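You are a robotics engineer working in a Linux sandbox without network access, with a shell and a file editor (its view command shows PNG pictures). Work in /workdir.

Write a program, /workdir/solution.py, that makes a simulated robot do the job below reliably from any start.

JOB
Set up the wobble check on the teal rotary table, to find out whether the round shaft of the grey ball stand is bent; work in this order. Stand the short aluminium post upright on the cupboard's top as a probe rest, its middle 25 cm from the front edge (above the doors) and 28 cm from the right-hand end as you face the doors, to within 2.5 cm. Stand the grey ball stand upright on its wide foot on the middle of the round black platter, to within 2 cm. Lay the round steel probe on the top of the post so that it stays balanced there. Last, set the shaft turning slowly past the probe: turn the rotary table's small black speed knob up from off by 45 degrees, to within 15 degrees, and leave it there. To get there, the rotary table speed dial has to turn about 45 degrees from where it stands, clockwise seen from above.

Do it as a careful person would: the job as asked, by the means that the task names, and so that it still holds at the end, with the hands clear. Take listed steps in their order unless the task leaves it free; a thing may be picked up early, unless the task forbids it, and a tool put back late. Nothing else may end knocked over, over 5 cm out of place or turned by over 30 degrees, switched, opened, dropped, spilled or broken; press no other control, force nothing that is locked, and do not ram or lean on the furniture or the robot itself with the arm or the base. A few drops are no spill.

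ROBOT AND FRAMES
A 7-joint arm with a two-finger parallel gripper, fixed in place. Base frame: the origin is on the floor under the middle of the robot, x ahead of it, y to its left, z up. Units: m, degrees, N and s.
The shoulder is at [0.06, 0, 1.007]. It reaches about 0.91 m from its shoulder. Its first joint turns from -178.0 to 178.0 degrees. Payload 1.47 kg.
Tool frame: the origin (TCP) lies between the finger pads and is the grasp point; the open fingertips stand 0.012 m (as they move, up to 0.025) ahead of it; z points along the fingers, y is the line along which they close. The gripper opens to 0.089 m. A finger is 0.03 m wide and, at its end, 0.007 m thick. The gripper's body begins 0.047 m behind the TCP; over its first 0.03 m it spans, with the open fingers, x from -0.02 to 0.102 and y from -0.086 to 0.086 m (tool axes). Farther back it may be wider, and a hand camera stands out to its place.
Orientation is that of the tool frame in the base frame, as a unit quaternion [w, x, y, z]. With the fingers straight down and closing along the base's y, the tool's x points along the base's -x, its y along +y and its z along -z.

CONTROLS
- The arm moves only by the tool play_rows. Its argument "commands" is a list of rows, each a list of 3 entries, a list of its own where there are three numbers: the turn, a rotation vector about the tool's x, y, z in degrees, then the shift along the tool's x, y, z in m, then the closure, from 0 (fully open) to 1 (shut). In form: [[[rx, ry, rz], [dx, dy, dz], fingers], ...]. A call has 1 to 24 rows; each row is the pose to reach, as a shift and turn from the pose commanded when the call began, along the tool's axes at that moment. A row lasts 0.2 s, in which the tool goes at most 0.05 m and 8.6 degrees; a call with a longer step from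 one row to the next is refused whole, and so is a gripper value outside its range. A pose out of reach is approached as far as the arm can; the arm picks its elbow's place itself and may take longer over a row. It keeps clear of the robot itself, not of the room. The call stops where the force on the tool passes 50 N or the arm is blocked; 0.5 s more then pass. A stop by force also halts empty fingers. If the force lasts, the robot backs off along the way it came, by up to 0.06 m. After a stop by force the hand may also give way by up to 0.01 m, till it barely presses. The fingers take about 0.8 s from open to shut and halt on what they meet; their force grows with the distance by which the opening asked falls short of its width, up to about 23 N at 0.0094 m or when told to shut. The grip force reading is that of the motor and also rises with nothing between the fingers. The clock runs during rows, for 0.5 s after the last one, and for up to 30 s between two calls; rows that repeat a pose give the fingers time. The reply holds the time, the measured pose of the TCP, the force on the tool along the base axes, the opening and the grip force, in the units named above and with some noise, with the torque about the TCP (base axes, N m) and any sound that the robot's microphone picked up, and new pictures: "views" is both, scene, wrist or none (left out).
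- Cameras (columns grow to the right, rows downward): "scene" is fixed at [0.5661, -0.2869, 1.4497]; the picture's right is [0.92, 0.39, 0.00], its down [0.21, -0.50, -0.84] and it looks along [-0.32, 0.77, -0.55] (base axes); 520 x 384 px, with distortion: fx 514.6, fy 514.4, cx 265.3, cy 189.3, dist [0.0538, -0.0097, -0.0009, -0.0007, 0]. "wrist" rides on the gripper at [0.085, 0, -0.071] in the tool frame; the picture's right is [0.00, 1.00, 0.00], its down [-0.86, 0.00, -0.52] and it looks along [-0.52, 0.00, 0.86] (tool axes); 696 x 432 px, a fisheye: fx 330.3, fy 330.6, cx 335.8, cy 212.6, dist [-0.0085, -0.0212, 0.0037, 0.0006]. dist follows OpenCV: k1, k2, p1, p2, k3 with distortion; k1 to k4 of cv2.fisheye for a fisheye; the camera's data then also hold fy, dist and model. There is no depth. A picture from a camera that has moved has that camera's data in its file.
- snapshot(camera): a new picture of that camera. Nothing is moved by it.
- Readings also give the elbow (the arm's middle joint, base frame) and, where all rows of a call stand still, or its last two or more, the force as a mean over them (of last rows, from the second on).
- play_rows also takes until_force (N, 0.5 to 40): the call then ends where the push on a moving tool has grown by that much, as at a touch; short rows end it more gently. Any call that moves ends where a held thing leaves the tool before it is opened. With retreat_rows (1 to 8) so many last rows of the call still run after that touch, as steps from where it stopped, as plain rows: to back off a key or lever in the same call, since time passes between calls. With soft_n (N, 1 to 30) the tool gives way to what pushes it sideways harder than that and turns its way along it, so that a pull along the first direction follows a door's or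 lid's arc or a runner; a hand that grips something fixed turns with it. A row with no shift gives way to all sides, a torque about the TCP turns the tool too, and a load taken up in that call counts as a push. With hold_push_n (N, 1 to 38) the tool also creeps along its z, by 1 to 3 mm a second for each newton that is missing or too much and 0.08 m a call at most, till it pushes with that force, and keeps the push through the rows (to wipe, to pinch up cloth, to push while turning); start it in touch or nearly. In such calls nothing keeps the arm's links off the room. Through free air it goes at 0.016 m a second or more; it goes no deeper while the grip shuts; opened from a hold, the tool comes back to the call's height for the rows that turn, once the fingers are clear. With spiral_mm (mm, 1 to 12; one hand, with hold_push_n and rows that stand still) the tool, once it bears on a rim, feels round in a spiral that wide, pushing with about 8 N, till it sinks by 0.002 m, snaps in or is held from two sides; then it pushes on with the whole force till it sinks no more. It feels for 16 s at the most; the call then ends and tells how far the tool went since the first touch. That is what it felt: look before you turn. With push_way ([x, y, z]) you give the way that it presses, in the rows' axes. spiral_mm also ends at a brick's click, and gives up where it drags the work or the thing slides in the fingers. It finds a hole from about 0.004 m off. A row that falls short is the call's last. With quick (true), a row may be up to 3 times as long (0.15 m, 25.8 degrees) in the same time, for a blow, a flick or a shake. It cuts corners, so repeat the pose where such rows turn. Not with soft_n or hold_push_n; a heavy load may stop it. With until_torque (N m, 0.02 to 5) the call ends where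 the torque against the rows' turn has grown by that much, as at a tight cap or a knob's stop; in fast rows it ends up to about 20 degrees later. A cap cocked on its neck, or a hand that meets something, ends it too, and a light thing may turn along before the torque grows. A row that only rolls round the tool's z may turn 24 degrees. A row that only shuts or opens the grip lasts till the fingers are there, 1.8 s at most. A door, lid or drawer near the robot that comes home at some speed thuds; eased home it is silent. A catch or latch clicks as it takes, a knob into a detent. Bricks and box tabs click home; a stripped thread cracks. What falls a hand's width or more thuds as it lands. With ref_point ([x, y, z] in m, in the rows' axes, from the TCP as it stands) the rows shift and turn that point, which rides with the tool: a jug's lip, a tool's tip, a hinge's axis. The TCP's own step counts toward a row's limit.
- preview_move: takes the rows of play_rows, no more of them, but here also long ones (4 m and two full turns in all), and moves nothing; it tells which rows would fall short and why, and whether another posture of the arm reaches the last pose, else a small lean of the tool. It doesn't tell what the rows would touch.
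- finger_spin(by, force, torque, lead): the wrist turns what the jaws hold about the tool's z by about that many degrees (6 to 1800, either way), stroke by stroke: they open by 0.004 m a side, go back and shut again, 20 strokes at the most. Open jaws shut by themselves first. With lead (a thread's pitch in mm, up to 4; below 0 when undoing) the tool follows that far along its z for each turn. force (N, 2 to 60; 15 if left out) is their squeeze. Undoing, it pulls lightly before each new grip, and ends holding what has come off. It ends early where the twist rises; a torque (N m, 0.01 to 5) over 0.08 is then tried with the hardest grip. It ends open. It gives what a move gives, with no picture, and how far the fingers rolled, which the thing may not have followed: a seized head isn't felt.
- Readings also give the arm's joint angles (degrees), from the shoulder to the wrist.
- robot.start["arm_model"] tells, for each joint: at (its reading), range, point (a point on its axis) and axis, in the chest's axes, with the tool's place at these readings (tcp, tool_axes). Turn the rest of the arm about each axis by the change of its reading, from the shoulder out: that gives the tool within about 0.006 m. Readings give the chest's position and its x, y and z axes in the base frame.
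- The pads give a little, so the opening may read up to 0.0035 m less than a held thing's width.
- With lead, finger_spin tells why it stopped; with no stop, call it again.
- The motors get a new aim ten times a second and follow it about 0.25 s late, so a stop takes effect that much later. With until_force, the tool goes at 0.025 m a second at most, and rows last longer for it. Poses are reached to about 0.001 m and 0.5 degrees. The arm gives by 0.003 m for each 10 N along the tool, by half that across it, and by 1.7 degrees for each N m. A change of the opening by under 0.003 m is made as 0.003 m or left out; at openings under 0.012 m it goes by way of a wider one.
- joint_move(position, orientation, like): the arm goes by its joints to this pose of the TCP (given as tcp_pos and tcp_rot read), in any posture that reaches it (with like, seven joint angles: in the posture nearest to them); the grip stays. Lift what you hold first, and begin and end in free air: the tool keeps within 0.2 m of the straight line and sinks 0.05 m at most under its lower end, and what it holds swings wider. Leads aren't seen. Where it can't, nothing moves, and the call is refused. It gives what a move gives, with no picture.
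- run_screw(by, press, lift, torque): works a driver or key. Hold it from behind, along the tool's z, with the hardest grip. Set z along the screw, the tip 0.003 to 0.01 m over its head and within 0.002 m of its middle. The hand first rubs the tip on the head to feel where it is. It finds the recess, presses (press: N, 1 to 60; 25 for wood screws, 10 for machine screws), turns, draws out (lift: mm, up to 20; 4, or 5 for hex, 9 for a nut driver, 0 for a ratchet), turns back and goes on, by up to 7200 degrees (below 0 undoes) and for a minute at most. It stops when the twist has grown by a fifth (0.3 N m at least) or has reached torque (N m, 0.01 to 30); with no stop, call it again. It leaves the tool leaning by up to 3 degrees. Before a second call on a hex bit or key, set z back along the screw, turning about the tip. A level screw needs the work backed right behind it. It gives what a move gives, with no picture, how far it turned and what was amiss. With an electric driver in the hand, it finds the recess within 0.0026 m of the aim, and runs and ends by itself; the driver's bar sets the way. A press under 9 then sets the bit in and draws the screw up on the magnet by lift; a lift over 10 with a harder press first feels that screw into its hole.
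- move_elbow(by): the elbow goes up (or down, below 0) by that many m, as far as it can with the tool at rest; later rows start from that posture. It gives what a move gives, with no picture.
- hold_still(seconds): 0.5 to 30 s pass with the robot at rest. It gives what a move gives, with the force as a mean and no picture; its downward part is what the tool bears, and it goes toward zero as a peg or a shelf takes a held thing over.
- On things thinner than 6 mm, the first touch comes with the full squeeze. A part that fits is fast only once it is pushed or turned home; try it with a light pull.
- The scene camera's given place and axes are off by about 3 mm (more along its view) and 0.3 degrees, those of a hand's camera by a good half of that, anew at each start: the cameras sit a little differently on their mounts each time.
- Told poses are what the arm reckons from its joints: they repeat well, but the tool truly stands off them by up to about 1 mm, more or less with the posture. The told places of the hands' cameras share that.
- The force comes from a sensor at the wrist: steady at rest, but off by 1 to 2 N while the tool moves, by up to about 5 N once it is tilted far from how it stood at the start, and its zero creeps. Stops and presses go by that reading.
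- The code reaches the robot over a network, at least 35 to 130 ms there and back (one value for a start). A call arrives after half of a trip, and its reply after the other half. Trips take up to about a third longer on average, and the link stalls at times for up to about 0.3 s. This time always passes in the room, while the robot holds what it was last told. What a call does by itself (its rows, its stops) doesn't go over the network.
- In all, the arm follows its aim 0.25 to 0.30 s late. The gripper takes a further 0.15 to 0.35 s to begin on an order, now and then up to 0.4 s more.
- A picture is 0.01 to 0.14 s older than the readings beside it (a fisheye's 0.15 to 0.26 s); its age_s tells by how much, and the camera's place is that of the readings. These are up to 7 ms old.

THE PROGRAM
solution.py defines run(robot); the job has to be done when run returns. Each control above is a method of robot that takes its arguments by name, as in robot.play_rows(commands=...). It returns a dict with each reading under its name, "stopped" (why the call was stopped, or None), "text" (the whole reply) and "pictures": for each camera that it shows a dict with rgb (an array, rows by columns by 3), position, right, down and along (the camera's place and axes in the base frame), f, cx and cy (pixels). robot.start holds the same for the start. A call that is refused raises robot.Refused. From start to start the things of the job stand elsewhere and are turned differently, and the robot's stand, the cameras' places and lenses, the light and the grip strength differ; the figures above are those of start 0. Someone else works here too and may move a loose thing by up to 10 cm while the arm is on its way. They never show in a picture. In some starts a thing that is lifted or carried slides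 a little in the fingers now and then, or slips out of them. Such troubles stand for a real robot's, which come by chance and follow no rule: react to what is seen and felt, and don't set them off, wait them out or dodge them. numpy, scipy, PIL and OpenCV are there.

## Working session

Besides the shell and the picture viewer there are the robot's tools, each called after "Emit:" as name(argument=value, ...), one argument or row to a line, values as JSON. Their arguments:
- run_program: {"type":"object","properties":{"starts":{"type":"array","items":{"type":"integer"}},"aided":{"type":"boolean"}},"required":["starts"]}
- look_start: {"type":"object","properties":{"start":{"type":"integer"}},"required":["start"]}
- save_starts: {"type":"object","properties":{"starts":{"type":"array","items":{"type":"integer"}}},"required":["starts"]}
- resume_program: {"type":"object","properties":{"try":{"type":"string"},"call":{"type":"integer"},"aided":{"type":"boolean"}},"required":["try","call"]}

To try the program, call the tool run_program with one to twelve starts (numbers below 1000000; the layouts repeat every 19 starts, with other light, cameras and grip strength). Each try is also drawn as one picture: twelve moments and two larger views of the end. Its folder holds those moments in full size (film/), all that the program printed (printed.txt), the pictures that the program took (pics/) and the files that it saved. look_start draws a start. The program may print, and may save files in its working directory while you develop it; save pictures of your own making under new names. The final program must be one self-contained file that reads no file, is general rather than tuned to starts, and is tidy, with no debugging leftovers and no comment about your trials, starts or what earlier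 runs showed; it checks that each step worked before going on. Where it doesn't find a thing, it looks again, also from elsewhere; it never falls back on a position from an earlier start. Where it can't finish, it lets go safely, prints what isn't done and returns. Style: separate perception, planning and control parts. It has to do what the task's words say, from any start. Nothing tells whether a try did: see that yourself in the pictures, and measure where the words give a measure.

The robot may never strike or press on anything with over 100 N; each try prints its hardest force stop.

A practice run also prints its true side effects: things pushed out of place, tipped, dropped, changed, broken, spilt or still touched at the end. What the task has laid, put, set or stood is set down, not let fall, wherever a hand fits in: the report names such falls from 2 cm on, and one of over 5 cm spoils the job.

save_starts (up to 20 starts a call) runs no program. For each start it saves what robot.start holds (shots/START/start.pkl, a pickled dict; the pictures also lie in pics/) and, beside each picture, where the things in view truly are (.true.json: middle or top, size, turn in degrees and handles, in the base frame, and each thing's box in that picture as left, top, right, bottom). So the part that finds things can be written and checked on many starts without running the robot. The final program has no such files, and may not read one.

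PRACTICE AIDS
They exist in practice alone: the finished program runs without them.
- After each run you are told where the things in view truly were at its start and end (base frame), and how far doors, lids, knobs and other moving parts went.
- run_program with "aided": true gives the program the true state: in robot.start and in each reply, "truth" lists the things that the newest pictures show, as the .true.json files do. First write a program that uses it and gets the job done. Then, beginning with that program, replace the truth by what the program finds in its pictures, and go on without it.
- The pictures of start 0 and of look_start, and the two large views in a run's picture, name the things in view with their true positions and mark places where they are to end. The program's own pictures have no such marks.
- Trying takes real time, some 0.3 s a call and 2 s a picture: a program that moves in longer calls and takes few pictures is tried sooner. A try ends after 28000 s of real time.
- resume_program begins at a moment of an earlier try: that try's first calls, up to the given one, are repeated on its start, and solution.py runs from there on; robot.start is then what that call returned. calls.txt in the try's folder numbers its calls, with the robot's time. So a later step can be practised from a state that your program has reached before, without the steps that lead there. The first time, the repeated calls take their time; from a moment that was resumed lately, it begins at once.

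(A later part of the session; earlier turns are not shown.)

```bash
cd /workdir; cat src/p4_things.py
```

```text
def block_distance(points, low, high):
    """Signed distance from a block."""
    beyond = np.maximum(np.array(low) - points, points - np.array(high))
    return np.linalg.norm(np.maximum(beyond, 0), axis=-1) + np.minimum(beyond.max(-1), 0)


def round_distance(points, radius, low, high):
    """Signed distance from a cylinder about z."""
    flat = np.stack([np.hypot(points[..., 0], points[..., 1]), points[..., 2]], -1)
    return block_distance(flat, (-radius, low), (radius, high))


@dataclass
class Bench:
    """What stays in place: the rotary table (at the platter's middle) and the cupboard's top (at its corner)."""
    table: Pose
    corner: Pose

    @property
    def top(self):
        return self.corner.at[2]

    @property
    def knob(self):
        return self.table.outward(np.array([KNOB_AT, 0.0, KNOB_TOP]))

    @property
    def post_goal(self):
        return self.corner.outward(np.array([POST_FROM_FRONT, POST_FROM_END, 0.0]))

    @property
    def left(self):
        """The heading along the cupboard, to the left as one faces the doors."""
        return heading_of(self.corner.axes[:, 1])

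    def area(self, step):
        """Points over the part of the top where the loose things can be."""
        return self.corner.outward(lattice(span(-0.01, CUPBOARD_DEPTH - 0.02, step), span(0.0, 0.58, step), [0.0]))

    def support(self, points):
        """The height of the fixed surface under each point."""
        back, left, _ = np.moveaxis(self.table.inward(points), -1, 0)
        return np.select([np.hypot(back, left) < PLATTER_RADIUS, over_case(back, left)],
                         [self.table.at[2], self.table.at[2] + CASE_TOP], self.top)

    def is_in_place(self, views):
        """Whether the pictures show the rotary table where it was measured."""
        measured = np.r_[self.table.at, heading_of(self.table.axes[:, 0])]
        found, score = climb(partial(table_match, views), measured, [0.01, 0.01, 0.0, 2.0], 6, 64)
        return score > TABLE_FOUND_FROM and np.linalg.norm((found - measured) * [1, 1, 1, 0.003]) < 0.01

    def colour_cast(self, view):
        """The colour of the bare top in a picture, or None if it shows too little of it."""
        points = self.area(0.008)
        pixels = view.project(points[self.support(points) == self.top])
        tones = sample(blurred(view.rgb, 2.0), pixels)[sample(view.clear, pixels) > 0.99]
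        tones = tones[(tones.mean(1) > 40) & (tones[:, 0] > 0.7 * tones[:, 1])]
        return np.median(tones / tones.mean(1, keepdims=True), axis=0) if len(tones) > 100 else None


# ======================================================================================
# Perception: the loose things. Each has its z along its length and its origin in its middle.
# ======================================================================================

@dataclass
class Rest:
    """One way to rest on a level surface, and how finely to search for it."""
    axes: np.ndarray
    height: float
    headings: np.ndarray
    step: float
    telltale: float     # the height at which the thing is easiest to see

    def poses(self, spots, headings):
        return Pose(spots + self.height * UP, about_z(headings) @ self.axes)


def across_view(view, poses):
    """For round things: the way to the camera, its distance, and the way across the axis as seen from it."""
    toward = view.camera.at - poses.at
    distance = np.linalg.norm(toward, axis=-1)
    toward = toward / distance[:, None]
    return toward, distance, unit(np.cross(poses.axis, toward) + 1e-7 * np.cross(view.camera.axes[:, 0], toward))


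class Post:
    """A length of slotted profile: its ends show the section, each side a slot."""
    name = "post"
    length, grip_width, found_from, sure_from = POST_HEIGHT, POST_SIDE, 0.48, 0.6
    grip_places, grip_sides = {-0.01: 0.0, 0.01: 0.0, -0.028: 2.0, 0.028: 2.0}, span(0, 270, 90)
    rests = (Rest(np.eye(3), POST_HEIGHT / 2, span(0, 80, 10), 0.0035, POST_HEIGHT),
             Rest(turned([0, 90, 0]), POST_SIDE / 2, span(0, 170, 10), 0.005, POST_SIDE))
    half = np.array([POST_SIDE, POST_SIDE, POST_HEIGHT]) / 2

    def __init__(self):
        end = lattice(span(-0.0183, 0.0183, 0.0034), span(-0.0183, 0.0183, 0.0034), [POST_HEIGHT / 2])
        fine = end[:, None, :2] + lattice(span(-0.002, 0.002, 0.001), span(-0.002, 0.002, 0.001))
        side = lattice([POST_SIDE / 2], span(-0.0135, 0.0135, 0.003), span(-0.036, 0.036, 0.018))
        flats = ramp(abs(side[:, 1]), 0.002, 0.006)
        self.faces = ((2, end, self.metal(fine).mean(1), 2.0), (0, side, flats, 1.0),
                      (1, side[:, [1, 0, 2]], flats, 1.0))

    @staticmethod
    def metal(points):
        far, near = 1000 * abs(points).max(-1), 1000 * abs(points).min(-1)
        slot = (far > 7.5) & (near < np.where(far < 15.5, np.minimum(far - 3, 10), 4))
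        return ~(slot | (np.hypot(far, near) < 3.4) | ((near > 12.5) & (far < 17.5)))

    def distance(self, points):
        return block_distance(points, -self.half, self.half)

    @cached_property
    def shell(self):
        return block_points(-self.half, self.half, 0.01)

    def hint(self, view):
        return view.busy

    def match(self, view, poses):
        """How well the faces that look toward the camera show their pattern, and how much of them is seen."""
        eye = poses.viewpoint(view.camera.at)
        mirrored = Pose(poses.at, poses.axes * np.where(eye < 0, -1, 1)[:, None, :])
        total, weight = 0.0, 1e-6
        for axis, points, pattern, worth in self.faces:
            pixels = view.project(mirrored.outward(points))
            seen, light = sample(view.clear, pixels), sample(view.light, pixels)
            facing = (abs(eye[:, axis]) - self.half[axis]) / np.linalg.norm(eye, axis=1)
            share = worth * ramp(facing, 0.05, 0.7) * seen.mean(1)
            if axis == 2:
                fit = correlation(light, pattern, seen, 0.08)
            else:       # the slot may be darker or brighter than the flats beside it
                alike = -abs(light - weighted_mean(light, seen * pattern ** 4)[:, None])
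                fit = correlation(alike, pattern, seen, 0.04) * (0.3 + 0.7 * self.outline(view, mirrored, axis))
            total, weight = total + share * fit, weight + share
        return total / weight, np.minimum(weight, 1.0)

    def outline(self, view, poses, axis):
        """How sharply the picture changes across the four edges of a side."""
        ends = lattice([POST_SIDE / 2], [-0.014, -0.008, 0.0, 0.008, 0.014], [-0.0415, -0.0385, 0.0385, 0.0415])
        edges = lattice([POST_SIDE / 2], [-0.03, 0.0, 0.03], [-0.022, -0.018, 0.018, 0.022])[:, [0, 2, 1]]
        light = sample(view.light, view.project(poses.outward(np.vstack([ends, edges])[:, [axis, 1 - axis, 2]])))
        return np.tanh(abs(light[:, ::2] - light[:, 1::2]) / 0.15).mean(1)


class Stand:
    """A blue-grey shaft on a conical foot, known by its colour and outline."""
    name = "ball stand"
    length, grip_width, found_from, sure_from = STAND_HEIGHT, 2 * STAND_SHAFT, 0.54, 0.77
    grip_places, grip_sides = {0.017: 0.0, 0.005: 1.0, 0.028: 1.5}, span(0, 350, 10)
    slope = np.degrees(np.arctan2(STAND_FOOT - STAND_SHAFT, STAND_HEIGHT - STAND_RIM))
    rests = (Rest(np.eye(3), STAND_HEIGHT / 2, np.zeros(1), 0.005, STAND_HEIGHT / 2),
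             Rest(turned([0, 90 + slope, 0]), 0.019, span(0, 340, 20), 0.008, 0.019))
    heights = np.r_[0.001, span(STAND_RIM, STAND_CONE, 0.005), span(0.024, STAND_HEIGHT - 0.001, 0.007)]
    radii = np.interp(heights, [STAND_RIM, STAND_CONE], [STAND_FOOT, STAND_SHAFT])
    heights = heights - STAND_HEIGHT / 2

    def distance(self, points):
        foot = -STAND_HEIGHT / 2
        return np.minimum(round_distance(points, STAND_SHAFT, foot, -foot),
                          round_distance(points, STAND_FOOT, foot, foot + (STAND_RIM + STAND_CONE) / 2))

    @cached_property
    def shell(self):
        return (self.radii[:, None, None] * level(span(0, 330, 30)) + self.heights[:, None, None] * UP).reshape(-1, 3)

    def hint(self, view):
        return blurred(view.slate, 2.0)

    def match(self, view, poses):
        """The overlap of the outline with the blue-grey pixels, and how much of it is seen."""
        toward, distance, across = across_view(view, poses)
        along = np.cross(toward, across)
        a, b = lattice(span(-0.048, 0.048, 0.003), span(-0.036, 0.036, 0.003)).T.astype(np.float32)
        pixels = view.project(poses.at[:, None] + a[:, None] * along[:, None] + b[:, None] * across[:, None])
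        facing, sideways = (poses.axis * toward).sum(1)[:, None], (poses.axis * along).sum(1)[:, None]
        inside = np.zeros(pixels.shape[:2], np.float32)
        for height, radius in zip(self.heights, self.radii):
            zoom = 1 / np.maximum(1 - height * facing / distance[:, None], 0.2)
            depth = radius * abs(facing)
            depth = np.maximum(depth, 0.003) if abs(height) > 0.028 else np.maximum(depth, 0.008)
            off = np.hypot((a / zoom - height * sideways) / depth, b / zoom / radius)
            inside = np.maximum(inside, ramp((1 - off) * np.minimum(depth, radius), -0.0012, 0.0012))
        seen, slate = sample(view.clear, pixels), sample(view.slate, pixels)
        overlap = (np.minimum(inside, slate) * seen).sum(1) / ((np.maximum(inside, slate) * seen).sum(1) + 1)
        return overlap, ramp(weighted_mean(seen, inside), 0.2, 0.9)


class Probe:
    """A steel rod: warm grey, streaked with highlights along its length."""
    name = "probe"
    length, grip_width, found_from, sure_from = PROBE_LENGTH, 2 * PROBE_RADIUS, 0.52, 0.68
    grip_places = {place: abs(place) / 0.01 for place in span(-0.042, 0.042, 0.0105)}
    grip_sides = (-10, 0, 10, 170, 180, 190)
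    rests = (Rest(turned([0, 90, 0]), PROBE_RADIUS, span(0, 170, 10), 0.005, PROBE_RADIUS),)
    along = np.r_[-0.054, -0.0475, span(-0.0405, 0.0405, 0.009), 0.0475, 0.054]
    across = span(-0.016, 0.016, 0.002)

    def distance(self, points):
        return round_distance(points, PROBE_RADIUS, -PROBE_LENGTH / 2, PROBE_LENGTH / 2)

    @cached_property
    def shell(self):
        return (PROBE_RADIUS * level(span(0, 315, 45))
                + span(-PROBE_LENGTH / 2, PROBE_LENGTH / 2, 0.011)[:, None, None] * UP).reshape(-1, 3)

    def hint(self, view):
        return view.busy

    def match(self, view, poses):
        """How much the rod stands out from what is beside it and beyond its ends, and how much of it is seen."""
        toward, _, across = across_view(view, poses)
        on_rod = abs(self.along) < PROBE_LENGTH / 2
        near_end = ~on_rod & (self.along * (poses.axis * toward).sum(1)[:, None] > 0)
        bulge = np.where(near_end, -1, 1)[..., None] * np.sqrt(np.maximum(PROBE_RADIUS ** 2 - self.across ** 2, 0))
        pixels = view.project(poses.at[:, None, None] + self.along[:, None, None] * poses.axis[:, None, None]
                              + self.across[:, None] * across[:, None, None]
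                              + bulge[..., None] * np.cross(across, poses.axis)[:, None, None])
        light = sample(view.light, pixels)
        warmth = np.interp(sample(view.warmth, pixels), [-0.08, -0.012, 0.04], [0.25, -0.3, 1.0])  # it may mirror teal
        core = abs(self.across) < 0.007
        seen = sample(view.clear, pixels)[..., core].min(-1)
        rod, beyond = on_rod * seen, ~on_rod * seen

        slope = np.tanh(np.diff(light, axis=-1) / 0.15)
        inner = abs(self.across[1:] + self.across[:-1]) / 2 < 0.008
        rough, tint = abs(slope)[..., inner].mean(-1), warmth[..., core].mean(-1)
        ends = weighted_mean(rough + tint, rod) - weighted_mean(rough + tint, beyond)

        halves = np.stack([rod * (self.along < -0.01), rod * (self.along > 0.01)], 1)
        streaks = abs(weighted_mean(np.swapaxes(slope, 1, 2)[:, None], halves[:, :, None])).mean(1)
        tints = weighted_mean(np.swapaxes(warmth, 1, 2), rod[:, None])
        body = streaks[:, inner].mean(1)
        sides = (body - 0.4 * streaks[:, [0, 1, -2, -1]].mean(1) + tints[:, core].mean(1)
                 - np.maximum(tints[:, :3].mean(1), tints[:, -3:].mean(1)) / 2 - tints[:, [0, 1, -2, -1]].mean(1) / 2)
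        score = np.sqrt(np.maximum(ends, 0) * np.maximum(sides, 0)) * ramp(body, 0.1, 0.3)
        return score / 1.3, ramp(seen.mean(-1), 0.3, 1.0)


THINGS = POST, STAND, PROBE = Post(), Stand(), Probe()
ENOUGH_SEEN = 0.7


def evidence(thing, views, poses):
    """A score for each pose, pooled over the pictures that show it."""
    scores, weights = np.moveaxis([thing.match(view, poses) for view in views], 1, 0)
    return (scores * weights).sum(0) / np.maximum(weights.sum(0), ENOUGH_SEEN)


def is_upright(pose):
    return abs(pose.axis[2]) > 0.95


def refit(thing, views, pose):
    """The best pose near the given one, slid and turned on its support, and its score."""
    def poses(tries):
        return Pose(pose.at + tries[..., :3], about_z(tries[..., 3]) @ pose.axes)

    turn = 0.0 if thing is STAND and is_upright(pose) else 4.0
    best, score = climb(lambda tries: evidence(thing, views, poses(tries)), np.zeros(4),
                        [0.003, 0.003, 0.0, turn], rounds=7, count=64)
    return poses(best), score


def refit_leaning(thing, views, pose):
    """The same for a thing that may lean on something: it is free to rise and to tilt as well."""
    def poses(tries):
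        return Pose(pose.at + tries[..., :3], turned(tries[..., 3:]) @ pose.axes)

    best, score = climb(lambda tries: evidence(thing, views, poses(tries)), np.zeros(6),
                        [0.006, 0.006, 0.008, 15.0, 15.0, 15.0], rounds=16, count=240)
    return poses(best), score


def leaning_rests(thing):
    for tilt in span(20, 65, 15):
        axes = turned([0, tilt, 0])
        height = -(thing.shell @ axes.T)[:, 2].min()
        yield Rest(axes, height, span(0, 345, 15), 0.006, height)


def search(thing, views, rests, spots_at):
    """Likely poses of the thing with their scores. spots_at(step) gives the points over which it may rest."""
    fits = []
    for rest in rests:
        spots = spots_at(rest.step)
        hints, seen = np.moveaxis([[sample(image, view.project(spots + rest.telltale * UP))
                                    for image in (thing.hint(view), view.clear)] for view in views], 1, 0)
        spots = spots[(hints * seen).sum(0) > 0.45 * seen.sum(0) + 0.01]
        if len(spots):
            seeds = np.c_[np.repeat(spots, len(rest.headings), axis=0), np.tile(rest.headings, len(spots))]
            scores = in_batches(lambda tries: evidence(thing, views, rest.poses(tries[:, :3], tries[:, 3])), seeds)
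            fits += [refit(thing, views, rest.poses(seeds[i, :3], seeds[i, 3]))
                     for i in distinct_best(seeds[:, :3], scores, 4, 0.015)]
    return fits


def read_knob(view, bench):
    """The middle of the knob's top, and how far its white pointer is turned clockwise from off (the table's left)."""
    ring = level(span(0, 345, 15))
    rim = np.vstack([radius * ring - 0.005 * UP for radius in (0.012, 0.013, 0.0155, 0.0165)])
    bar = lattice([-0.0028, -0.0007, 0.0007, 0.0028], span(0.003, 0.0105, 0.0015), [0.0])

    def match(points, pattern):
        pixels = view.project(points)
        return correlation(sample(view.light, pixels), pattern, sample(view.clear, pixels), 0.1)

    shift, rim_score = climb(lambda tries: match(bench.knob + tries[:, None] + rim, np.repeat([0, 0, 1, 1], len(ring))),
                             np.zeros(3), [0.003, 0.003, 0.0])
    middle = bench.knob + shift

    def pointer(tries):
        axes = bench.table.axes @ about_z(-tries[:, 0])
        return match(Pose(middle + tries[:, 1:] * axes[..., 0], axes).outward(bar), 1.0 * (abs(bar[:, 0]) < 0.001))

    seeds = lattice(span(-90, 265, 5), [-0.001, 0.0, 0.001])
    (angle, _), bar_score = climb(pointer, seeds[np.argmax(pointer(seeds))], [4.0, 0.0005])
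    if rim_score < 0.5 or bar_score < 0.6:
        raise Trouble("the speed knob is not seen well enough")
    return middle, float(angle)
```

```bash
cd /workdir; cat src/p5_world.py
```

```text
# ======================================================================================
# Perception: what is known of the room
# ======================================================================================

KNOB = "speed knob"


def height_range(thing, pose):
    heights = pose.outward(thing.shell)[..., 2]
    return heights.min(-1), heights.max(-1)


class World:
    """The bench, the loose things as they were last seen, and the room that all of them take up."""
    MAP_STEP, CLUTTER_HEIGHT = 0.004, 0.035
    LEANING_DOUBT = 0.12        # by so much a leaning pose has to fit better than a plain one

    def __init__(self, bench, mount):
        self.bench, self.mount = bench, mount
        self.poses = {}
        self.false_leads = {thing: [] for thing in THINGS}
        self.clutter = None
        self.knob_angle = 0.0

    def prepared(self, view):
        view.remount(self.mount)
        view.cast = self.bench.colour_cast(view)
        return view

    def spots(self, thing, step):
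        """Points on which the thing may rest; for the probe they include the post's top."""
        points = self.bench.area(step)
        points[:, 2] = self.bench.support(points)
        if thing is PROBE and POST in self.poses:
            post = self.poses[POST]
            over = POST.distance(post.inward(points * [1, 1, 0] + post.at * UP)) < 0
            points[over, 2] = height_range(POST, post)[1]
        return points

    def spots_to_lean(self, step):
        """Points on the top close beside something higher."""
        points = self.bench.area(step)
        room = self.clearance(points, self.bench.top)
        return points[(room > 0) & (room < 0.04)]

    def sight_of(self, thing, view):
        """The view without the pixels at which something else stands in front of the thing."""
        pose, (rows, columns) = self.poses[thing], view.clear.shape
        rays = view.rays(lattice(np.arange(2, rows, 5), np.arange(2, columns, 5))[:, ::-1])
        distance = np.linalg.norm(pose.at - view.camera.at)
        near = np.linalg.norm(view.camera.at + distance * rays - pose.at, axis=1) < 0.08
        points = view.camera.at + rays[near, None] * (distance - span(0.012, 0.14, 0.005))[:, None]
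        free = np.ones(len(rays), np.float32)
        free[near] = self.clearance(points, height_range(thing, pose)[0], thing).min(1, initial=1.0) > 0.001
        return view.masked(cv2.resize(free.reshape(len(range(2, rows, 5)), -1), (columns, rows)))

    def update(self, things, views):
        """Looks for the things where they were last, or else all over the top; returns those not found."""
        fits = {thing: refit(thing, [self.sight_of(thing, view) for view in views], self.poses[thing])
                for thing in things if thing in self.poses}
        known = {thing: self.poses.pop(thing) for thing in fits}
        self.poses.update({thing: pose for thing, (pose, score) in fits.items() if score >= thing.sure_from})
        if POST in known and PROBE in self.poses and self.lies_on(self.poses[PROBE], known[POST]):
            self.poses[POST] = known[POST]      # its top is hidden, but it holds the probe up
        for thing in things:
            if thing not in self.poses:
                self.find(thing, views, [fits[thing]] if thing in fits else [])
        return [thing for thing in things if thing not in self.poses]

    def find(self, thing, views, fits):
        """Notes the best of the given fits and of those from all over the top, if it is good enough."""
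        def ranked(found, extra_doubt=0.0):
            return sorted(((pose, score - self.doubt(thing, pose) - extra_doubt) for pose, score in found),
                          key=lambda fit: -fit[1])

        fits = ranked(fits + search(thing, views, thing.rests, partial(self.spots, thing)))
        if not fits or fits[0][1] < thing.sure_from:
            starts = fits[:3] + ranked(search(thing, views, leaning_rests(thing), self.spots_to_lean))[:3]
            fits += ranked([refit_leaning(thing, views, pose) for pose, _ in starts], self.LEANING_DOUBT)
        pose, score = max(fits, key=lambda fit: fit[1], default=(None, 0.0))
        if score >= thing.found_from:
            self.poses[thing] = pose

    def doubt(self, thing, pose):
        """What to take off a sighting's score: all if it is inside of something, some if it has misled before."""
        points, floor = pose.outward(thing.shell), height_range(thing, pose)[0]
        if min(self.clearance(points, floor, thing).min(), floor - self.bench.top) < -0.008:
            return np.inf
        return 0.15 * sum(np.linalg.norm(pose.at - lead) < 0.02 for lead in self.false_leads[thing])

    def confirm(self, thing, view):
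        """The thing's pose from a close look; raises Trouble if it is no longer where it was seen."""
        view, before = self.sight_of(thing, view), self.poses[thing]
        if thing.match(view, before[None])[1][0] < ENOUGH_SEEN:
            return before
        del self.poses[thing]
        pose, score = refit(thing, [view], before)
        if score < 0.85 * thing.found_from or np.linalg.norm(pose.at - before.at) > 0.012:
            self.false_leads[thing].append(before.at)
            raise Trouble(f"the {thing.name} is not where it was seen")
        self.poses[thing] = pose
        return pose

    @staticmethod
    def lies_on(probe, post):
        return abs(probe.at[2] - height_range(POST, post)[1] - PROBE_RADIUS) < 0.004 \
            and np.linalg.norm((probe.at - post.at)[:2]) < POST_SIDE / 2

    def map_clutter(self, views):
        """Notes how far each place on the top is from other things: what is very bright or dark in all pictures."""
        backs, lefts = np.arange(0, CUPBOARD_DEPTH, self.MAP_STEP), np.arange(0, 0.7, self.MAP_STEP)
        points = self.bench.corner.outward(lattice(backs, lefts, [0.015])).reshape(len(backs), len(lefts), 3)
        odd, shown = np.ones(points.shape[:2], bool), np.zeros(points.shape[:2], bool)
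        for view in views:
            pixels = view.project(points)
            light, seen = sample(blurred(view.light, 1.5), pixels), sample(view.clear, pixels) > 0.99
            usual = cv2.medianBlur(np.uint8(40 * np.where(seen, light, np.median(light))), 51) / 40
            odd &= ~seen | (light > usual + 0.25) | (light < usual - 0.6)
            shown |= seen
        odd &= shown & (self.clearance(points, self.bench.top) > 0.02) & (backs[:, None] > 0.02)
        self.clutter = self.MAP_STEP * cv2.distanceTransform(np.uint8(~odd), cv2.DIST_L2, 3)

    def clutter_distance(self, points):
        local = self.bench.corner.inward(points)
        cells = np.clip(local[..., 1::-1] / self.MAP_STEP, 0, np.array(self.clutter.shape[::-1]) - 1)
        return np.maximum(sample(self.clutter, cells), local[..., 2] - self.CLUTTER_HEIGHT)

    def clearance(self, points, floor, without=None):
        """Each point's distance from the wall and from all that is known to stand higher than the floor."""
        table, above = self.bench.table.inward(points), floor + 0.004 - self.bench.table.at[2]
        distances = [CUPBOARD_DEPTH - 0.02 - self.bench.corner.inward(points)[..., 0]]
        if CASE_TOP > above:
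            distances.append(block_distance(table, (CASE_FRONT, -CASE_SIDE, CASE_FOOT),
                                            (CASE_BACK, CASE_SIDE, CASE_TOP)))
        if 0.0 > above:
            distances.append(round_distance(table, PLATTER_RADIUS, CASE_FOOT, 0.0))
        if KNOB_TOP > above and without is not KNOB:
            distances.append(round_distance(table - (KNOB_AT, 0, 0), KNOB_RADIUS, CASE_TOP, KNOB_TOP))
        distances += [thing.distance(pose.inward(points)) for thing, pose in self.poses.items()
                      if thing is not without and height_range(thing, pose)[1] > floor + 0.004]
        return np.min(distances, axis=0)
```

```bash
cd /workdir; cat src/p6_plan.py
```

```text
# ======================================================================================
# Planning
# ======================================================================================

HOVER = 0.11            # above a grasp, for a close look
SLIDE_ROOM = 0.03       # left free under a tall thing in the hand, in case it slides down
RELEASE_GAP = 0.014     # how much wider than a thing the fingers are when they leave it
GRASP_GAPS = {0.03: 0.0, RELEASE_GAP: 1.0, 0.009: 2.5}      # and when they come to it, with a cost for each
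KNOB_OPENING, KNOB_GRIP = 0.05, 0.008

# Where the hand's camera looks from: back and left of the platter, height over the top, heading from "back", tilt.
FROM_RIGHT, FROM_FRONT = (-0.04, 0.05, 0.40, 90.0, 30.0), (-0.20, 0.22, 0.43, 0.0, 38.0)
FROM_LEFT, OVER_KNOB = (-0.08, -0.02, 0.36, -80.0, 25.0), (-0.17, 0.0, 0.36, 0.0, 35.0)
OVER_LEFT, OVER_BACK = (-0.08, 0.17, 0.34, 60.0, 40.0), (-0.02, 0.13, 0.34, 20.0, 45.0)
SURVEYS = ((FROM_FRONT, FROM_RIGHT), (OVER_KNOB, OVER_LEFT), (FROM_LEFT, OVER_BACK))


def station_pose(table, station):
    """The tool's pose that puts the camera at a station."""
    back, left, height, heading, tilt = station
    return table @ Pose(np.array([back, left, CASE_FOOT + height]), tool_axes(heading, tilt)) \
        @ Pose(-HAND_CAMERA, np.eye(3))


class Reach:
    """What suits the arm, judged from its shoulder."""

    def __init__(self, shoulder):
        self.shoulder = shoulder

    def wrist(self, tool):
        return tool.at - WRIST_BEHIND_TCP * tool.axis - self.shoulder

    def roll(self, tool):
        """About the angle of the last joint, which cannot pass half a turn."""
        return wrap(heading_of(self.wrist(tool)) - tool_angles(tool.axes)[0])

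    def posture(self, tool):
        """Joint angles like those with which the arm should take the pose: elbow up, in line with the hand."""
        return [float(heading_of(self.wrist(tool))), 0.0, 0.0, 85.0, 0.0, 80.0, float(self.roll(tool))]

    def cost(self, tools):
        """How awkward each pose is, together with the way down to it; infinite where it is not to be had."""
        _, tilt, lean = tool_angles(tools.axes)
        stretch, roll = np.linalg.norm(self.wrist(tools.raised(HOVER)), axis=-1), abs(self.roll(tools))
        cost = (abs(tilt) / 30 + abs(lean) / 10 + 2 * ramp(roll, 90, 165)
                + 3 * ramp(stretch, 0.675, 0.72) + 3 * ramp(stretch, 0.40, 0.28))
        return np.where((tilt > -51) & (tilt < 62) & (abs(lean) < 22) & (stretch < 0.72) & (roll < 165), cost, np.inf)

    def line(self, start, end, step, turn):
        """Poses along the straight way, at most step and turn apart, turning the way that the last joint can."""
        first, last = tool_angles(start.axes), tool_angles(end.axes)
        swing = wrap(heading_of(self.wrist(end)) - heading_of(self.wrist(start)))
        last[0] = first[0] + swing - self.roll(end) + self.roll(start)
        count = np.ceil(max(np.linalg.norm(end.at - start.at) / step, np.linalg.norm(last - first) / turn, 1))
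        shares = np.arange(1, count + 1)[:, None] / count
        return Pose(start.at + shares * (end.at - start.at), tool_axes(*(first + shares * (last - first)).T))


@dataclass
class Plan:
    """A way to move a thing from its start to its goal. The grip is the tool's pose in the thing's frame."""
    thing: object
    start: Pose
    goal: Pose
    grip: Pose
    opening: float
    approach_height: float = None
    carry_height: float = None

    @property
    def pick(self):
        return self.start @ self.grip

    @property
    def place(self):
        return self.goal @ self.grip

    @property
    def lowest(self):
        """The height of the open hand's lowest point at the grasp."""
        return self.pick.outward(hand_points(self.opening))[:, 2].min()

    @property
    def waypoints(self):
        return [self.pick.at_height(self.approach_height), self.pick, self.pick.at_height(self.carry_height),
                self.place.at_height(self.carry_height), self.place, self.place.raised(HOVER)]


class Planner:
    """Chooses grasps, goals and heights that keep the hand clear of everything."""

    def __init__(self, world, reach):
        self.world, self.reach = world, reach
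        self.failures = []      # the plans whose grasps did not work

    def goals(self, thing):
        """The poses that the job allows for the thing, and a cost for each."""
        bench, turns = self.world.bench, span(0, 345, 15)
        headings, rest = bench.left + turns, thing.rests[0]
        if thing is STAND:
            return rest.poses(np.tile(bench.table.at, (len(turns), 1)), headings), np.zeros(len(turns))
        if thing is PROBE:      # best pointing at the stand's shaft
            top = self.world.poses[POST].at + POST_HEIGHT / 2 * UP
            return rest.poses(np.tile(top, (len(turns), 1)), headings), abs(wrap(turns, 180)) / 20
        poses = rest.poses(np.tile(bench.post_goal, (2 * len(turns), 1)), np.tile(headings, 2))
        poses.axes[len(turns):] *= [1, -1, -1]      # either end may be up
        return poses, np.tile(abs(wrap(turns, 90)) / 45, 2)

    def in_the_way(self, thing, goal):
        """Another thing that lies on this one or where it has to go; or None."""
        poses = self.world.poses
        if thing is PROBE:
            return None
        if thing is POST and PROBE in poses and self.world.lies_on(poses[PROBE], poses[POST]):
            return PROBE
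        taken = goal.outward(thing.shell)
        return next((other for other, pose in poses.items()
                     if other is not thing and other.distance(pose.inward(taken)).min() < 0.004), None)

    def crowd_around(self, thing):
        """The thing itself, then the things near it that come later in the job, the nearest first."""
        poses = self.world.poses
        apart = {other: np.linalg.norm(pose.at - poses[thing].at) for other, pose in poses.items()
                 if THINGS.index(other) >= THINGS.index(thing)}
        return [other for other in sorted(apart, key=apart.get) if apart[other] < 0.11]

    def spare_places(self, thing):
        """Free places to put the thing down as it rests now; for one that has fallen, such that it can be stood up."""
        world, bench, pose = self.world, self.world.bench, self.world.poses[thing]
        back, left, headings = lattice(span(0.06, 0.36, 0.03), span(0.27, 0.51, 0.03), span(0, 330, 30)).T
        rest = thing.rests[0 if is_upright(pose) else -1]
        places = rest.poses(bench.corner.outward(np.c_[back, left, 0 * back]), headings)
        costs = np.linalg.norm(places.at - pose.at, axis=1) / 0.2
        costs += self.crowding(places.raised(0.002).outward(thing.shell), bench.top, thing, 0.03)
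        if thing is not POST:
            costs[np.linalg.norm(places.at - bench.post_goal, axis=1) < 0.09] = np.inf
        if thing is not PROBE and not is_upright(pose):
            tools = (places @ Pose(0.015 * UP, tool_axes(180.0, -42.0))).raised(0.018)
            costs += self.reach.cost(tools) + self.crowding(tools.outward(hand_points(0.06)), bench.top, thing, 0.02)
        best = np.argsort(costs)[:40]
        return places[best], costs[best]

    def crowding(self, points, floor, without, wanted=0.012):
        """For each set of points, a cost for being nearer to other things than wanted; infinite if they meet."""
        room = self.world.clearance(points, floor, without).min(-1)
        clutter = self.world.clutter_distance(points).min(-1)
        cost = 9 * ramp(room, wanted, 0.0) ** 2 + 0.5 * ramp(room, 0.03, 0.01) + 5 * ramp(clutter, wanted, 0.0)
        return np.where((room > 0) & (points[..., 2].min(-1) > floor), cost, np.inf)

    def repeats(self, tools, opening):
        """For each pose, a cost for putting the fingertips or the hand where they were in grasps that failed."""
        tips, costs = fingertips(tools, opening)[:, :, None, :2], 0.0
        for failed in self.failures:
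            apart = np.linalg.norm(tips - fingertips(failed.pick, failed.opening)[:, :2], axis=-1).min(-1)
            alike = ramp(angle_between(tools, failed.pick), 25, 5) * ramp(apart.max(-1), 0.04, 0.02)
            costs = costs + 2.0 * ramp(apart, 0.016, 0.0).sum(-1) + 4.0 * alike
        return costs

    def grasps(self, thing):
        """Poses of the tool that hold the thing well and touch nothing else, with their openings and costs."""
        start = self.world.poses[thing]
        floor = height_range(thing, start)[0]
        sides, tilts, places, backs = lattice(thing.grip_sides, span(-175, 180, 5), list(thing.grip_places),
                                              (0.0, 0.017)).T
        tools = start @ Pose(places[:, None] * UP, tool_axes(sides, tilts)) @ Pose(-backs[:, None] * UP, np.eye(3))
        costs = self.reach.cost(tools) + [thing.grip_places[place] for place in places] + 1.5 * (backs > 0)
        best = np.argsort(costs)[:min(1500, np.isfinite(costs).sum())]
        tools, costs = tools[best], costs[best]
        lowest = tools.outward(hand_points(thing.grip_width))[..., 2].min(1)
        tools = tools.raised(np.maximum(floor + 0.002 - lowest, 0.0))

        core = start.outward(span(-thing.length / 2, thing.length / 2, 0.002)[:, None] * UP)
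        x, _, z = np.moveaxis((core - tools.at[:, None]) @ tools.axes, -1, 0)
        behind_tips = fingertip_reach(thing.grip_width) - z
        between_pads = 0.002 * ((abs(x) < 0.0145) & (behind_tips > 0.001) & (behind_tips < 0.036)).sum(1)
        tools, costs = tools[between_pads > 0.007], (costs + ramp(between_pads, 0.02, 0.0))[between_pads > 0.007]

        options = []
        for gap, price in GRASP_GAPS.items():
            points = tools.outward(hand_points(thing.grip_width + gap))
            straddles = thing.distance(start.inward(points)).min(1) > 0.003
            total = costs + price + self.crowding(points, floor, thing) + self.repeats(tools, thing.grip_width + gap)
            options.append(np.where(straddles, total, np.inf))
        costs, openings = np.min(options, 0), thing.grip_width + np.array(list(GRASP_GAPS))[np.argmin(options, 0)]
        return tools[np.isfinite(costs)], openings[np.isfinite(costs)], costs[np.isfinite(costs)]

    def plans(self, thing, goals, goal_costs, hand):
        """Plans that are clear of all known things, the best first. The hand is at the given pose now."""
        start = self.world.poses[thing]
        tools, openings, costs = self.grasps(thing)
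        grips = start.inverse() @ tools
        costs = costs + abs(self.reach.roll(tools) - self.reach.roll(hand)) / 360
        pairs = np.array([costs[i] + goal_costs + self.reach.cost(goals @ grips[i])
                          + abs(self.reach.roll(goals @ grips[i]) - self.reach.roll(tools[i])) / 120
                          for i in range(len(costs))]).reshape(len(costs), len(goal_costs))
        ranked, floor = [], height_range(thing, goals[0])[0]
        for i in np.argsort(pairs.min(1))[:40]:
            points = (goals @ grips[i]).outward(hand_points(thing.grip_width + RELEASE_GAP))
            totals = pairs[i] + self.crowding(points, floor, thing)
            ranked += [(totals[j], i, j) for j in np.flatnonzero(np.isfinite(totals))]
        offered = []
        for _, i, j in sorted(ranked):
            plan = Plan(thing, start, goals[j], grips[i], openings[i])
            if len(offered) < 60 and not any(angle_between(plan.pick, other.pick) < 12
                                             and angle_between(plan.place, other.place) < 25 for other in offered):
                offered.append(plan)
                plan.approach_height = self.clear_height(hand, plan.pick, plan.pick.at[2] + HOVER,
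                                                         hand_points(MAX_OPENING), 0.03)
                plan.carry_height = self.carry_height(plan)
                if plan.approach_height is not None and plan.carry_height is not None:
                    yield plan

    def carry_height(self, plan):
        load = plan.grip.inward(plan.thing.shell)
        slide = 0.0 if plan.thing is PROBE else SLIDE_ROOM
        lowest = max(plan.pick.at[2], plan.place.at[2]) + slide + 0.012
        return self.clear_height(plan.pick, plan.place, lowest, np.vstack([load, hand_points(plan.thing.grip_width)]),
                                 0.012, plan.thing, slide)

    def clear_height(self, start, end, lowest, points, margin, without=None, sag=0.0):
        """The least height at which points of the tool's frame pass over everything from start to end; or None."""
        for height in lowest + span(0.0, 0.12, 0.01):
            line = self.reach.line(start.at_height(max(height, start.at[2])), end.at_height(height), 0.015, 10.0)
            swept = line.raised(-sag).outward(points)
            if (self.world.clearance(swept, self.world.bench.top, without).min() > margin
                    and swept[..., 2].min() > self.world.bench.top + World.CLUTTER_HEIGHT - sag):
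                return height
        return None

    def knob_axes(self):
        """The tool's axes for taking the knob, such that the whole turn is easy and clear of the things."""
        headings, costs = span(0, 345, 15), 0.0
        at = np.tile(self.world.bench.knob + KNOB_GRIP * UP, (len(headings), 1))
        for turn in span(-KNOB_TURN, 0.0, 15):
            tools = Pose(at, tool_axes(headings + turn))
            costs = costs + self.reach.cost(tools) + abs(self.reach.roll(tools)) / 180 + self.crowding(
                tools.outward(hand_points(KNOB_OPENING)), self.world.bench.table.at[2] + CASE_TOP, KNOB, 0.02)
        if not np.isfinite(costs.min()):
            raise Trouble("there is no room for the hand at the speed knob")
        return tool_axes(headings[np.argmin(costs)])
```

```bash
cd /workdir; cat src/p7_arm.py src/p8_job.py
```

```text
# ======================================================================================
# Control
# ======================================================================================

class Arm:
    """Moves of the arm and the fingers, each checked against the readings."""
    MAX_ROWS = 24
    FAST, CARRYING, GUARDED, CREEPING = 0.04, 0.015, 0.004, 0.0015      # m in a row

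    def __init__(self, robot):
        self.robot, self.reading = robot, robot.start
        chest = Pose(np.array(robot.start["chest position"]), np.array(robot.start["chest axes"]).T)
        self.reach = Reach(chest.outward(np.array(robot.start["arm_model"]["point"][1])))
        self.aimed_opening = min(self.opening, MAX_OPENING)
        self.held = None

    @property
    def pose(self):
        w, x, y, z = self.reading["tcp_rot"]
        return Pose(np.array(self.reading["tcp_pos"]), Rotation.from_quat([x, y, z, w]).as_matrix())

    @property
    def opening(self):
        return self.reading["width"]

    def call(self, control, **arguments):
        try:
            return getattr(self.robot, control)(**arguments)
        except self.robot.Refused as refusal:
            raise Trouble(f"the robot refused: {refusal}") from None

    def view(self, camera="wrist"):
        picture = self.call("snapshot", camera=camera)["pictures"][camera]
        return View(picture, self.pose, self.opening) if camera == "wrist" else View(picture)

    def rows(self, poses):
        steps = self.pose.inverse() @ poses
        closure = float(np.clip(1 - self.aimed_opening / MAX_OPENING, 0, 1))
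        return [[turn.tolist(), shift.tolist(), closure]
                for turn, shift in zip(Rotation.from_matrix(steps.axes).as_rotvec(degrees=True), steps.at)]

    def can_follow(self, waypoints):
        legs = [self.reach.line(start, end, 0.3, 45.0) for start, end in zip([self.pose] + waypoints, waypoints)]
        rows = [row for leg in legs for row in self.rows(leg)]
        try:
            return "would fall short" not in self.call("preview_move", commands=rows)["text"]
        except Trouble:
            return False

    def play(self, target, step, turn=7.0, **options):
        """Goes straight toward the target; tells whether something stopped the arm on the way."""
        line = self.reach.line(self.pose, target, step, turn)
        for first in range(0, len(line.at), self.MAX_ROWS):
            self.reading = self.call("play_rows", commands=self.rows(line[first:first + self.MAX_ROWS]), **options)
            if self.held and self.opening < self.held.grip_width - 0.006:
                name, self.held = self.held.name, None
                raise Trouble(f"the {name} slipped out of the fingers")
            if self.reading["stopped"]:
                return True
        return False

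    def check_arrival(self, target):
        if np.linalg.norm(self.pose.at - target.at) > 0.005 or angle_between(self.pose, target) > 3:
            raise Trouble("the arm did not get where it should")

    def move(self, target, step=FAST, turn=7.0, **options):
        self.play(target, step, turn, **options)
        self.check_arrival(target)

    def fly(self, target):
        """Goes to a pose well above everything, in a fresh posture."""
        quaternion = np.roll(Rotation.from_matrix(target.axes).as_quat(), 1)
        self.reading = self.call("joint_move", position=target.at.tolist(), orientation=quaternion.tolist(),
                                 like=self.reach.posture(target))
        self.check_arrival(target)

    def rise_to(self, height, step=FAST):
        if self.pose.at[2] < height - 0.005:
            self.play(self.pose.at_height(height), step)

    def feel_down(self, target, step=CREEPING):
        """Goes down toward the target until the hand is stopped twice at the same height; tells whether it was."""
        stopped_at = np.inf
        for _ in range(8):
            if not self.play(target, step, until_force=3.0):
                self.check_arrival(target)
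                return False
            if self.pose.at[2] > stopped_at - 0.002:
                return True
            stopped_at, step = self.pose.at[2], 0.001
        raise Trouble("the hand is hindered on its way down")

    def set_opening(self, opening, **options):
        self.aimed_opening = opening
        self.play(self.pose, self.FAST, **options)

    def close_on(self, width, name, **options):
        self.set_opening(0.0, **options)
        if abs(self.opening - width) > 0.005:
            raise Trouble(f"the fingers did not get hold of the {name}")

    def release(self):
        """Opens gently: first just enough to lose touch."""
        self.held, width = None, self.opening
        self.set_opening(width + 0.006)
        self.set_opening(width + RELEASE_GAP)


# ======================================================================================
# The job
# ======================================================================================

class Job:
    """Looks at the bench, does the first step that is not done yet, and looks again, till all is done."""
    ROUNDS = 22
    STEPS = {POST: "standing the post at its place on the top", STAND: "standing the ball stand on the platter",
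             PROBE: "laying the probe on the post", KNOB: "turning the speed knob up"}

    def __init__(self, robot):
        self.arm = Arm(robot)
        self.first_views = [View(robot.start["pictures"]["scene"]),
                            View(robot.start["pictures"]["wrist"], self.arm.pose, self.arm.opening)]
        self.world = self.planner = None
        self.travel_height = self.arm.pose.at[2]
        self.undone = list(self.STEPS)
        self.set_down = set()       # the things that the hand has set down at their goals, each after those before it

    def run(self):
        try:
            self.work()
        except Exception as error:      # whatever went wrong, the hand must not stay as it is
            print(f"Stopped by an error: {error!r}.")
            self.let_go()
        if self.undone:
            print("Not done: " + "; ".join(self.STEPS[step] for step in self.undone) + ".")
        else:
            print("The wobble check is set up.")

    def work(self):
        for remaining in reversed(range(self.ROUNDS)):
            try:
                self.survey()
                self.undone = [step for step in self.STEPS if not self.is_done(step)]
                if not self.undone or not remaining:
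                    return
                if self.undone[0] is KNOB:
                    self.turn_knob()
                else:
                    self.bring(self.undone[0])
            except Trouble as trouble:
                print(f"Trouble: {trouble}.")
                self.let_go()

    def is_done(self, step):
        world, poses = self.world, self.world.poses
        if step is KNOB:
            return abs(world.knob_angle - KNOB_TURN) < 7
        if step not in poses or step not in self.set_down:
            return False
        if step is PROBE:
            return POST in poses and world.lies_on(poses[PROBE], poses[POST]) \
                and np.linalg.norm((poses[PROBE].at - poses[POST].at)[:2]) < 0.014
        goal, allowed = (world.bench.post_goal, 0.016) if step is POST else (world.bench.table.at, 0.013)
        return is_upright(poses[step]) and np.linalg.norm(poses[step].at - step.length / 2 * UP - goal) < allowed

    # ---- looking

    def look(self):
        return self.world.prepared(self.arm.view())

    def views_from(self, table, stations):
        """Pictures from those of the stations that the arm can get to."""
        views = []
        self.arm.rise_to(self.travel_height)
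        if self.arm.aimed_opening < MAX_OPENING - 0.003:
            self.arm.set_opening(MAX_OPENING)
        for station in stations:
            try:
                self.arm.fly(station_pose(table, station))
                views.append(self.arm.view())
            except Trouble as trouble:
                print(f"No picture from one place: {trouble}.")
        if not views:
            raise Trouble("the arm cannot get to where it would see the bench")
        return views

    def look_around(self):
        """The rotary table's rough place: from the first pictures, or else from more of them, all around."""
        views, shoulder = list(self.first_views), self.arm.reach.shoulder
        self.first_views = []
        for heading in (0, 50, -50, 100, -100, None):
            rough = find_table(views)
            if rough is not None:
                return rough
            if heading is not None:
                self.arm.fly(Pose(shoulder + 0.33 * level(heading) + 0.25 * UP, tool_axes(heading, 50.0)))
                views = views[-2:] + [self.arm.view(), self.arm.view("scene")]
        raise Trouble("the rotary table is not to be seen")

    def learn_bench(self):
        """Measures the rotary table and the cupboard's top; returns the pictures that show the loose things best."""
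        rough = self.look_around()
        self.travel_height = rough[2] + 0.19
        views = []
        for stations in ((FROM_LEFT, OVER_KNOB) + SURVEYS[0], (OVER_LEFT, OVER_BACK)):
            views += self.views_from(table_pose(rough), stations)
            rough, _ = match_table(views, rough)
            try:
                table, mount = fit_table(views, rough)
                self.world = World(Bench(table, find_corner(views, table)), mount)
            except Trouble as trouble:
                print(f"Looking again: {trouble}.")
                continue
            self.planner = Planner(self.world, self.arm.reach)
            return views[-2:]
        raise Trouble("the bench could not be measured")

    def survey(self):
        """Finds the loose things, from further stations for those that the first pictures do not show."""
        views, missing = self.learn_bench() if self.world is None else None, THINGS
        for stations in SURVEYS:
            views = [self.world.prepared(view) for view in views or self.views_from(self.world.bench.table, stations)]
            if not self.world.bench.is_in_place(views):
                self.world, self.first_views = None, views
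                raise Trouble("the rotary table is no longer where it was measured")
            missing = self.world.update(missing, views)
            if stations is SURVEYS[0]:
                self.world.map_clutter(views)
            if not missing:
                return
            views = None
        for thing in missing:
            self.world.false_leads[thing].clear()

    # ---- moving the things

    def bring(self, thing):
        """Moves the thing to its goal. Where that cannot be done, it or another thing is first put aside."""
        if thing not in self.world.poses:
            raise Trouble(f"the {thing.name} is not to be seen")
        goals, costs = self.planner.goals(thing)
        obstacle = self.planner.in_the_way(thing, goals[0])
        plan = None if obstacle else self.choose(thing, goals, costs)
        if plan:
            self.put(self.take(plan))
            self.set_down.add(thing)
            return
        for aside in self.planner.crowd_around(obstacle or thing):
            plan = self.choose(aside, *self.planner.spare_places(aside))
            if plan:
                self.put(self.take(plan))
                return
        raise Trouble(f"there is no room to move the {(obstacle or thing).name}")

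    def choose(self, thing, goals, costs):
        plans = islice(self.planner.plans(thing, goals, costs, self.arm.pose), 25)
        return next((plan for plan in plans if self.arm.can_follow(plan.waypoints)), None)

    def take(self, plan):
        """Closes the fingers on the thing, looking twice on the way down; returns the plan as it turned out."""
        arm, world, thing = self.arm, self.world, plan.thing
        self.planner.failures.append(plan)      # until the thing is in the hand
        arm.aimed_opening = plan.opening
        arm.move(plan.pick.at_height(plan.approach_height))
        if plan.approach_height > plan.pick.at[2] + HOVER + 0.005:
            arm.move(plan.pick.raised(HOVER))
        plan = replace(plan, start=world.confirm(thing, self.look()))
        floor, top = height_range(thing, plan.start)
        arm.move(plan.pick.raised(top + 0.012 - plan.lowest), Arm.CARRYING)
        world.confirm(thing, self.look())

        gap = plan.lowest - floor
        if gap > 0.008:
            blocked = arm.feel_down(plan.pick, Arm.GUARDED)
        else:       # a flat grasp: the surface is felt for, as the fingertips must all but reach it
            arm.feel_down(plan.pick.raised(-gap - 0.009))
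            blocked = arm.pose.at[2] > plan.pick.at[2] - gap + 0.008
            if not blocked:
                arm.move(plan.pick.at_height(arm.pose.at[2] + gap), Arm.GUARDED)
        if blocked:
            raise Trouble(f"the fingers met something on their way to the {thing.name}")
        arm.close_on(thing.grip_width, thing.name)
        arm.held = thing
        del world.poses[thing]
        world.false_leads[thing].clear()
        self.planner.failures.clear()
        self.set_down -= set(THINGS[THINGS.index(thing):])
        return plan

    def put(self, plan):
        """Carries the held thing to its goal and sets it down there; back to its start if that does not work."""
        try:
            self.carry(plan, plan.goal)
        except Trouble:
            if self.arm.held:
                self.carry(plan, plan.start)
            raise

    def carry(self, plan, goal):
        arm, place = self.arm, goal @ plan.grip
        arm.rise_to(plan.carry_height, Arm.CARRYING)
        arm.move(place.at_height(plan.carry_height), Arm.CARRYING)
        touched = plan.carry_height > place.at[2] + 0.045 and arm.feel_down(place.raised(0.04), Arm.GUARDED)
        if not (touched or arm.feel_down(place.raised(-0.015))):
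            raise Trouble(f"there is nothing under the {plan.thing.name} to set it on")
        arm.release()
        self.world.poses[plan.thing] = goal
        arm.rise_to(arm.pose.at[2] + 0.07, Arm.CARRYING)

    def let_go(self):
        """After trouble: sets down what is still held, frees the fingers and lifts the hand clear."""
        arm = self.arm
        try:
            if arm.held:
                arm.feel_down(arm.pose.at_height(self.world.bench.top), Arm.GUARDED)
            if arm.aimed_opening == 0.0:
                arm.release()
            arm.rise_to(self.travel_height, Arm.CARRYING)
        except Trouble as trouble:
            print(f"Trouble in letting go: {trouble}.")

    # ---- the knob

    def turn_knob(self):
        """Reads the knob's pointer, turns it by what is missing, and reads it again."""
        arm, world = self.arm, self.world
        hold = Pose(world.bench.knob + KNOB_GRIP * UP, self.planner.knob_axes())
        arm.move(hold.at_height(self.travel_height))
        arm.aimed_opening = KNOB_OPENING
        arm.move(hold.raised(0.06))
        middle, world.knob_angle = read_knob(self.look(), world.bench)
        if self.is_done(KNOB):
            return
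        hold = Pose(middle + KNOB_GRIP * UP, hold.axes)
        arm.move(hold.raised(0.035), Arm.CARRYING)
        if arm.feel_down(hold, Arm.GUARDED):
            raise Trouble("the fingers met something on their way to the speed knob")
        arm.close_on(2 * KNOB_RADIUS, KNOB, soft_n=4.0)
        turn = np.clip(world.knob_angle - KNOB_TURN, -KNOB_TURN - 5, KNOB_TURN)
        arm.play(Pose(arm.pose.at, about_z(turn) @ arm.pose.axes), Arm.GUARDED, 4.0, soft_n=4.0)
        arm.release()
        arm.move(arm.pose.raised(0.06), Arm.CARRYING)
        _, world.knob_angle = read_knob(self.look(), world.bench)


def run(robot):
    Job(robot).run()
```

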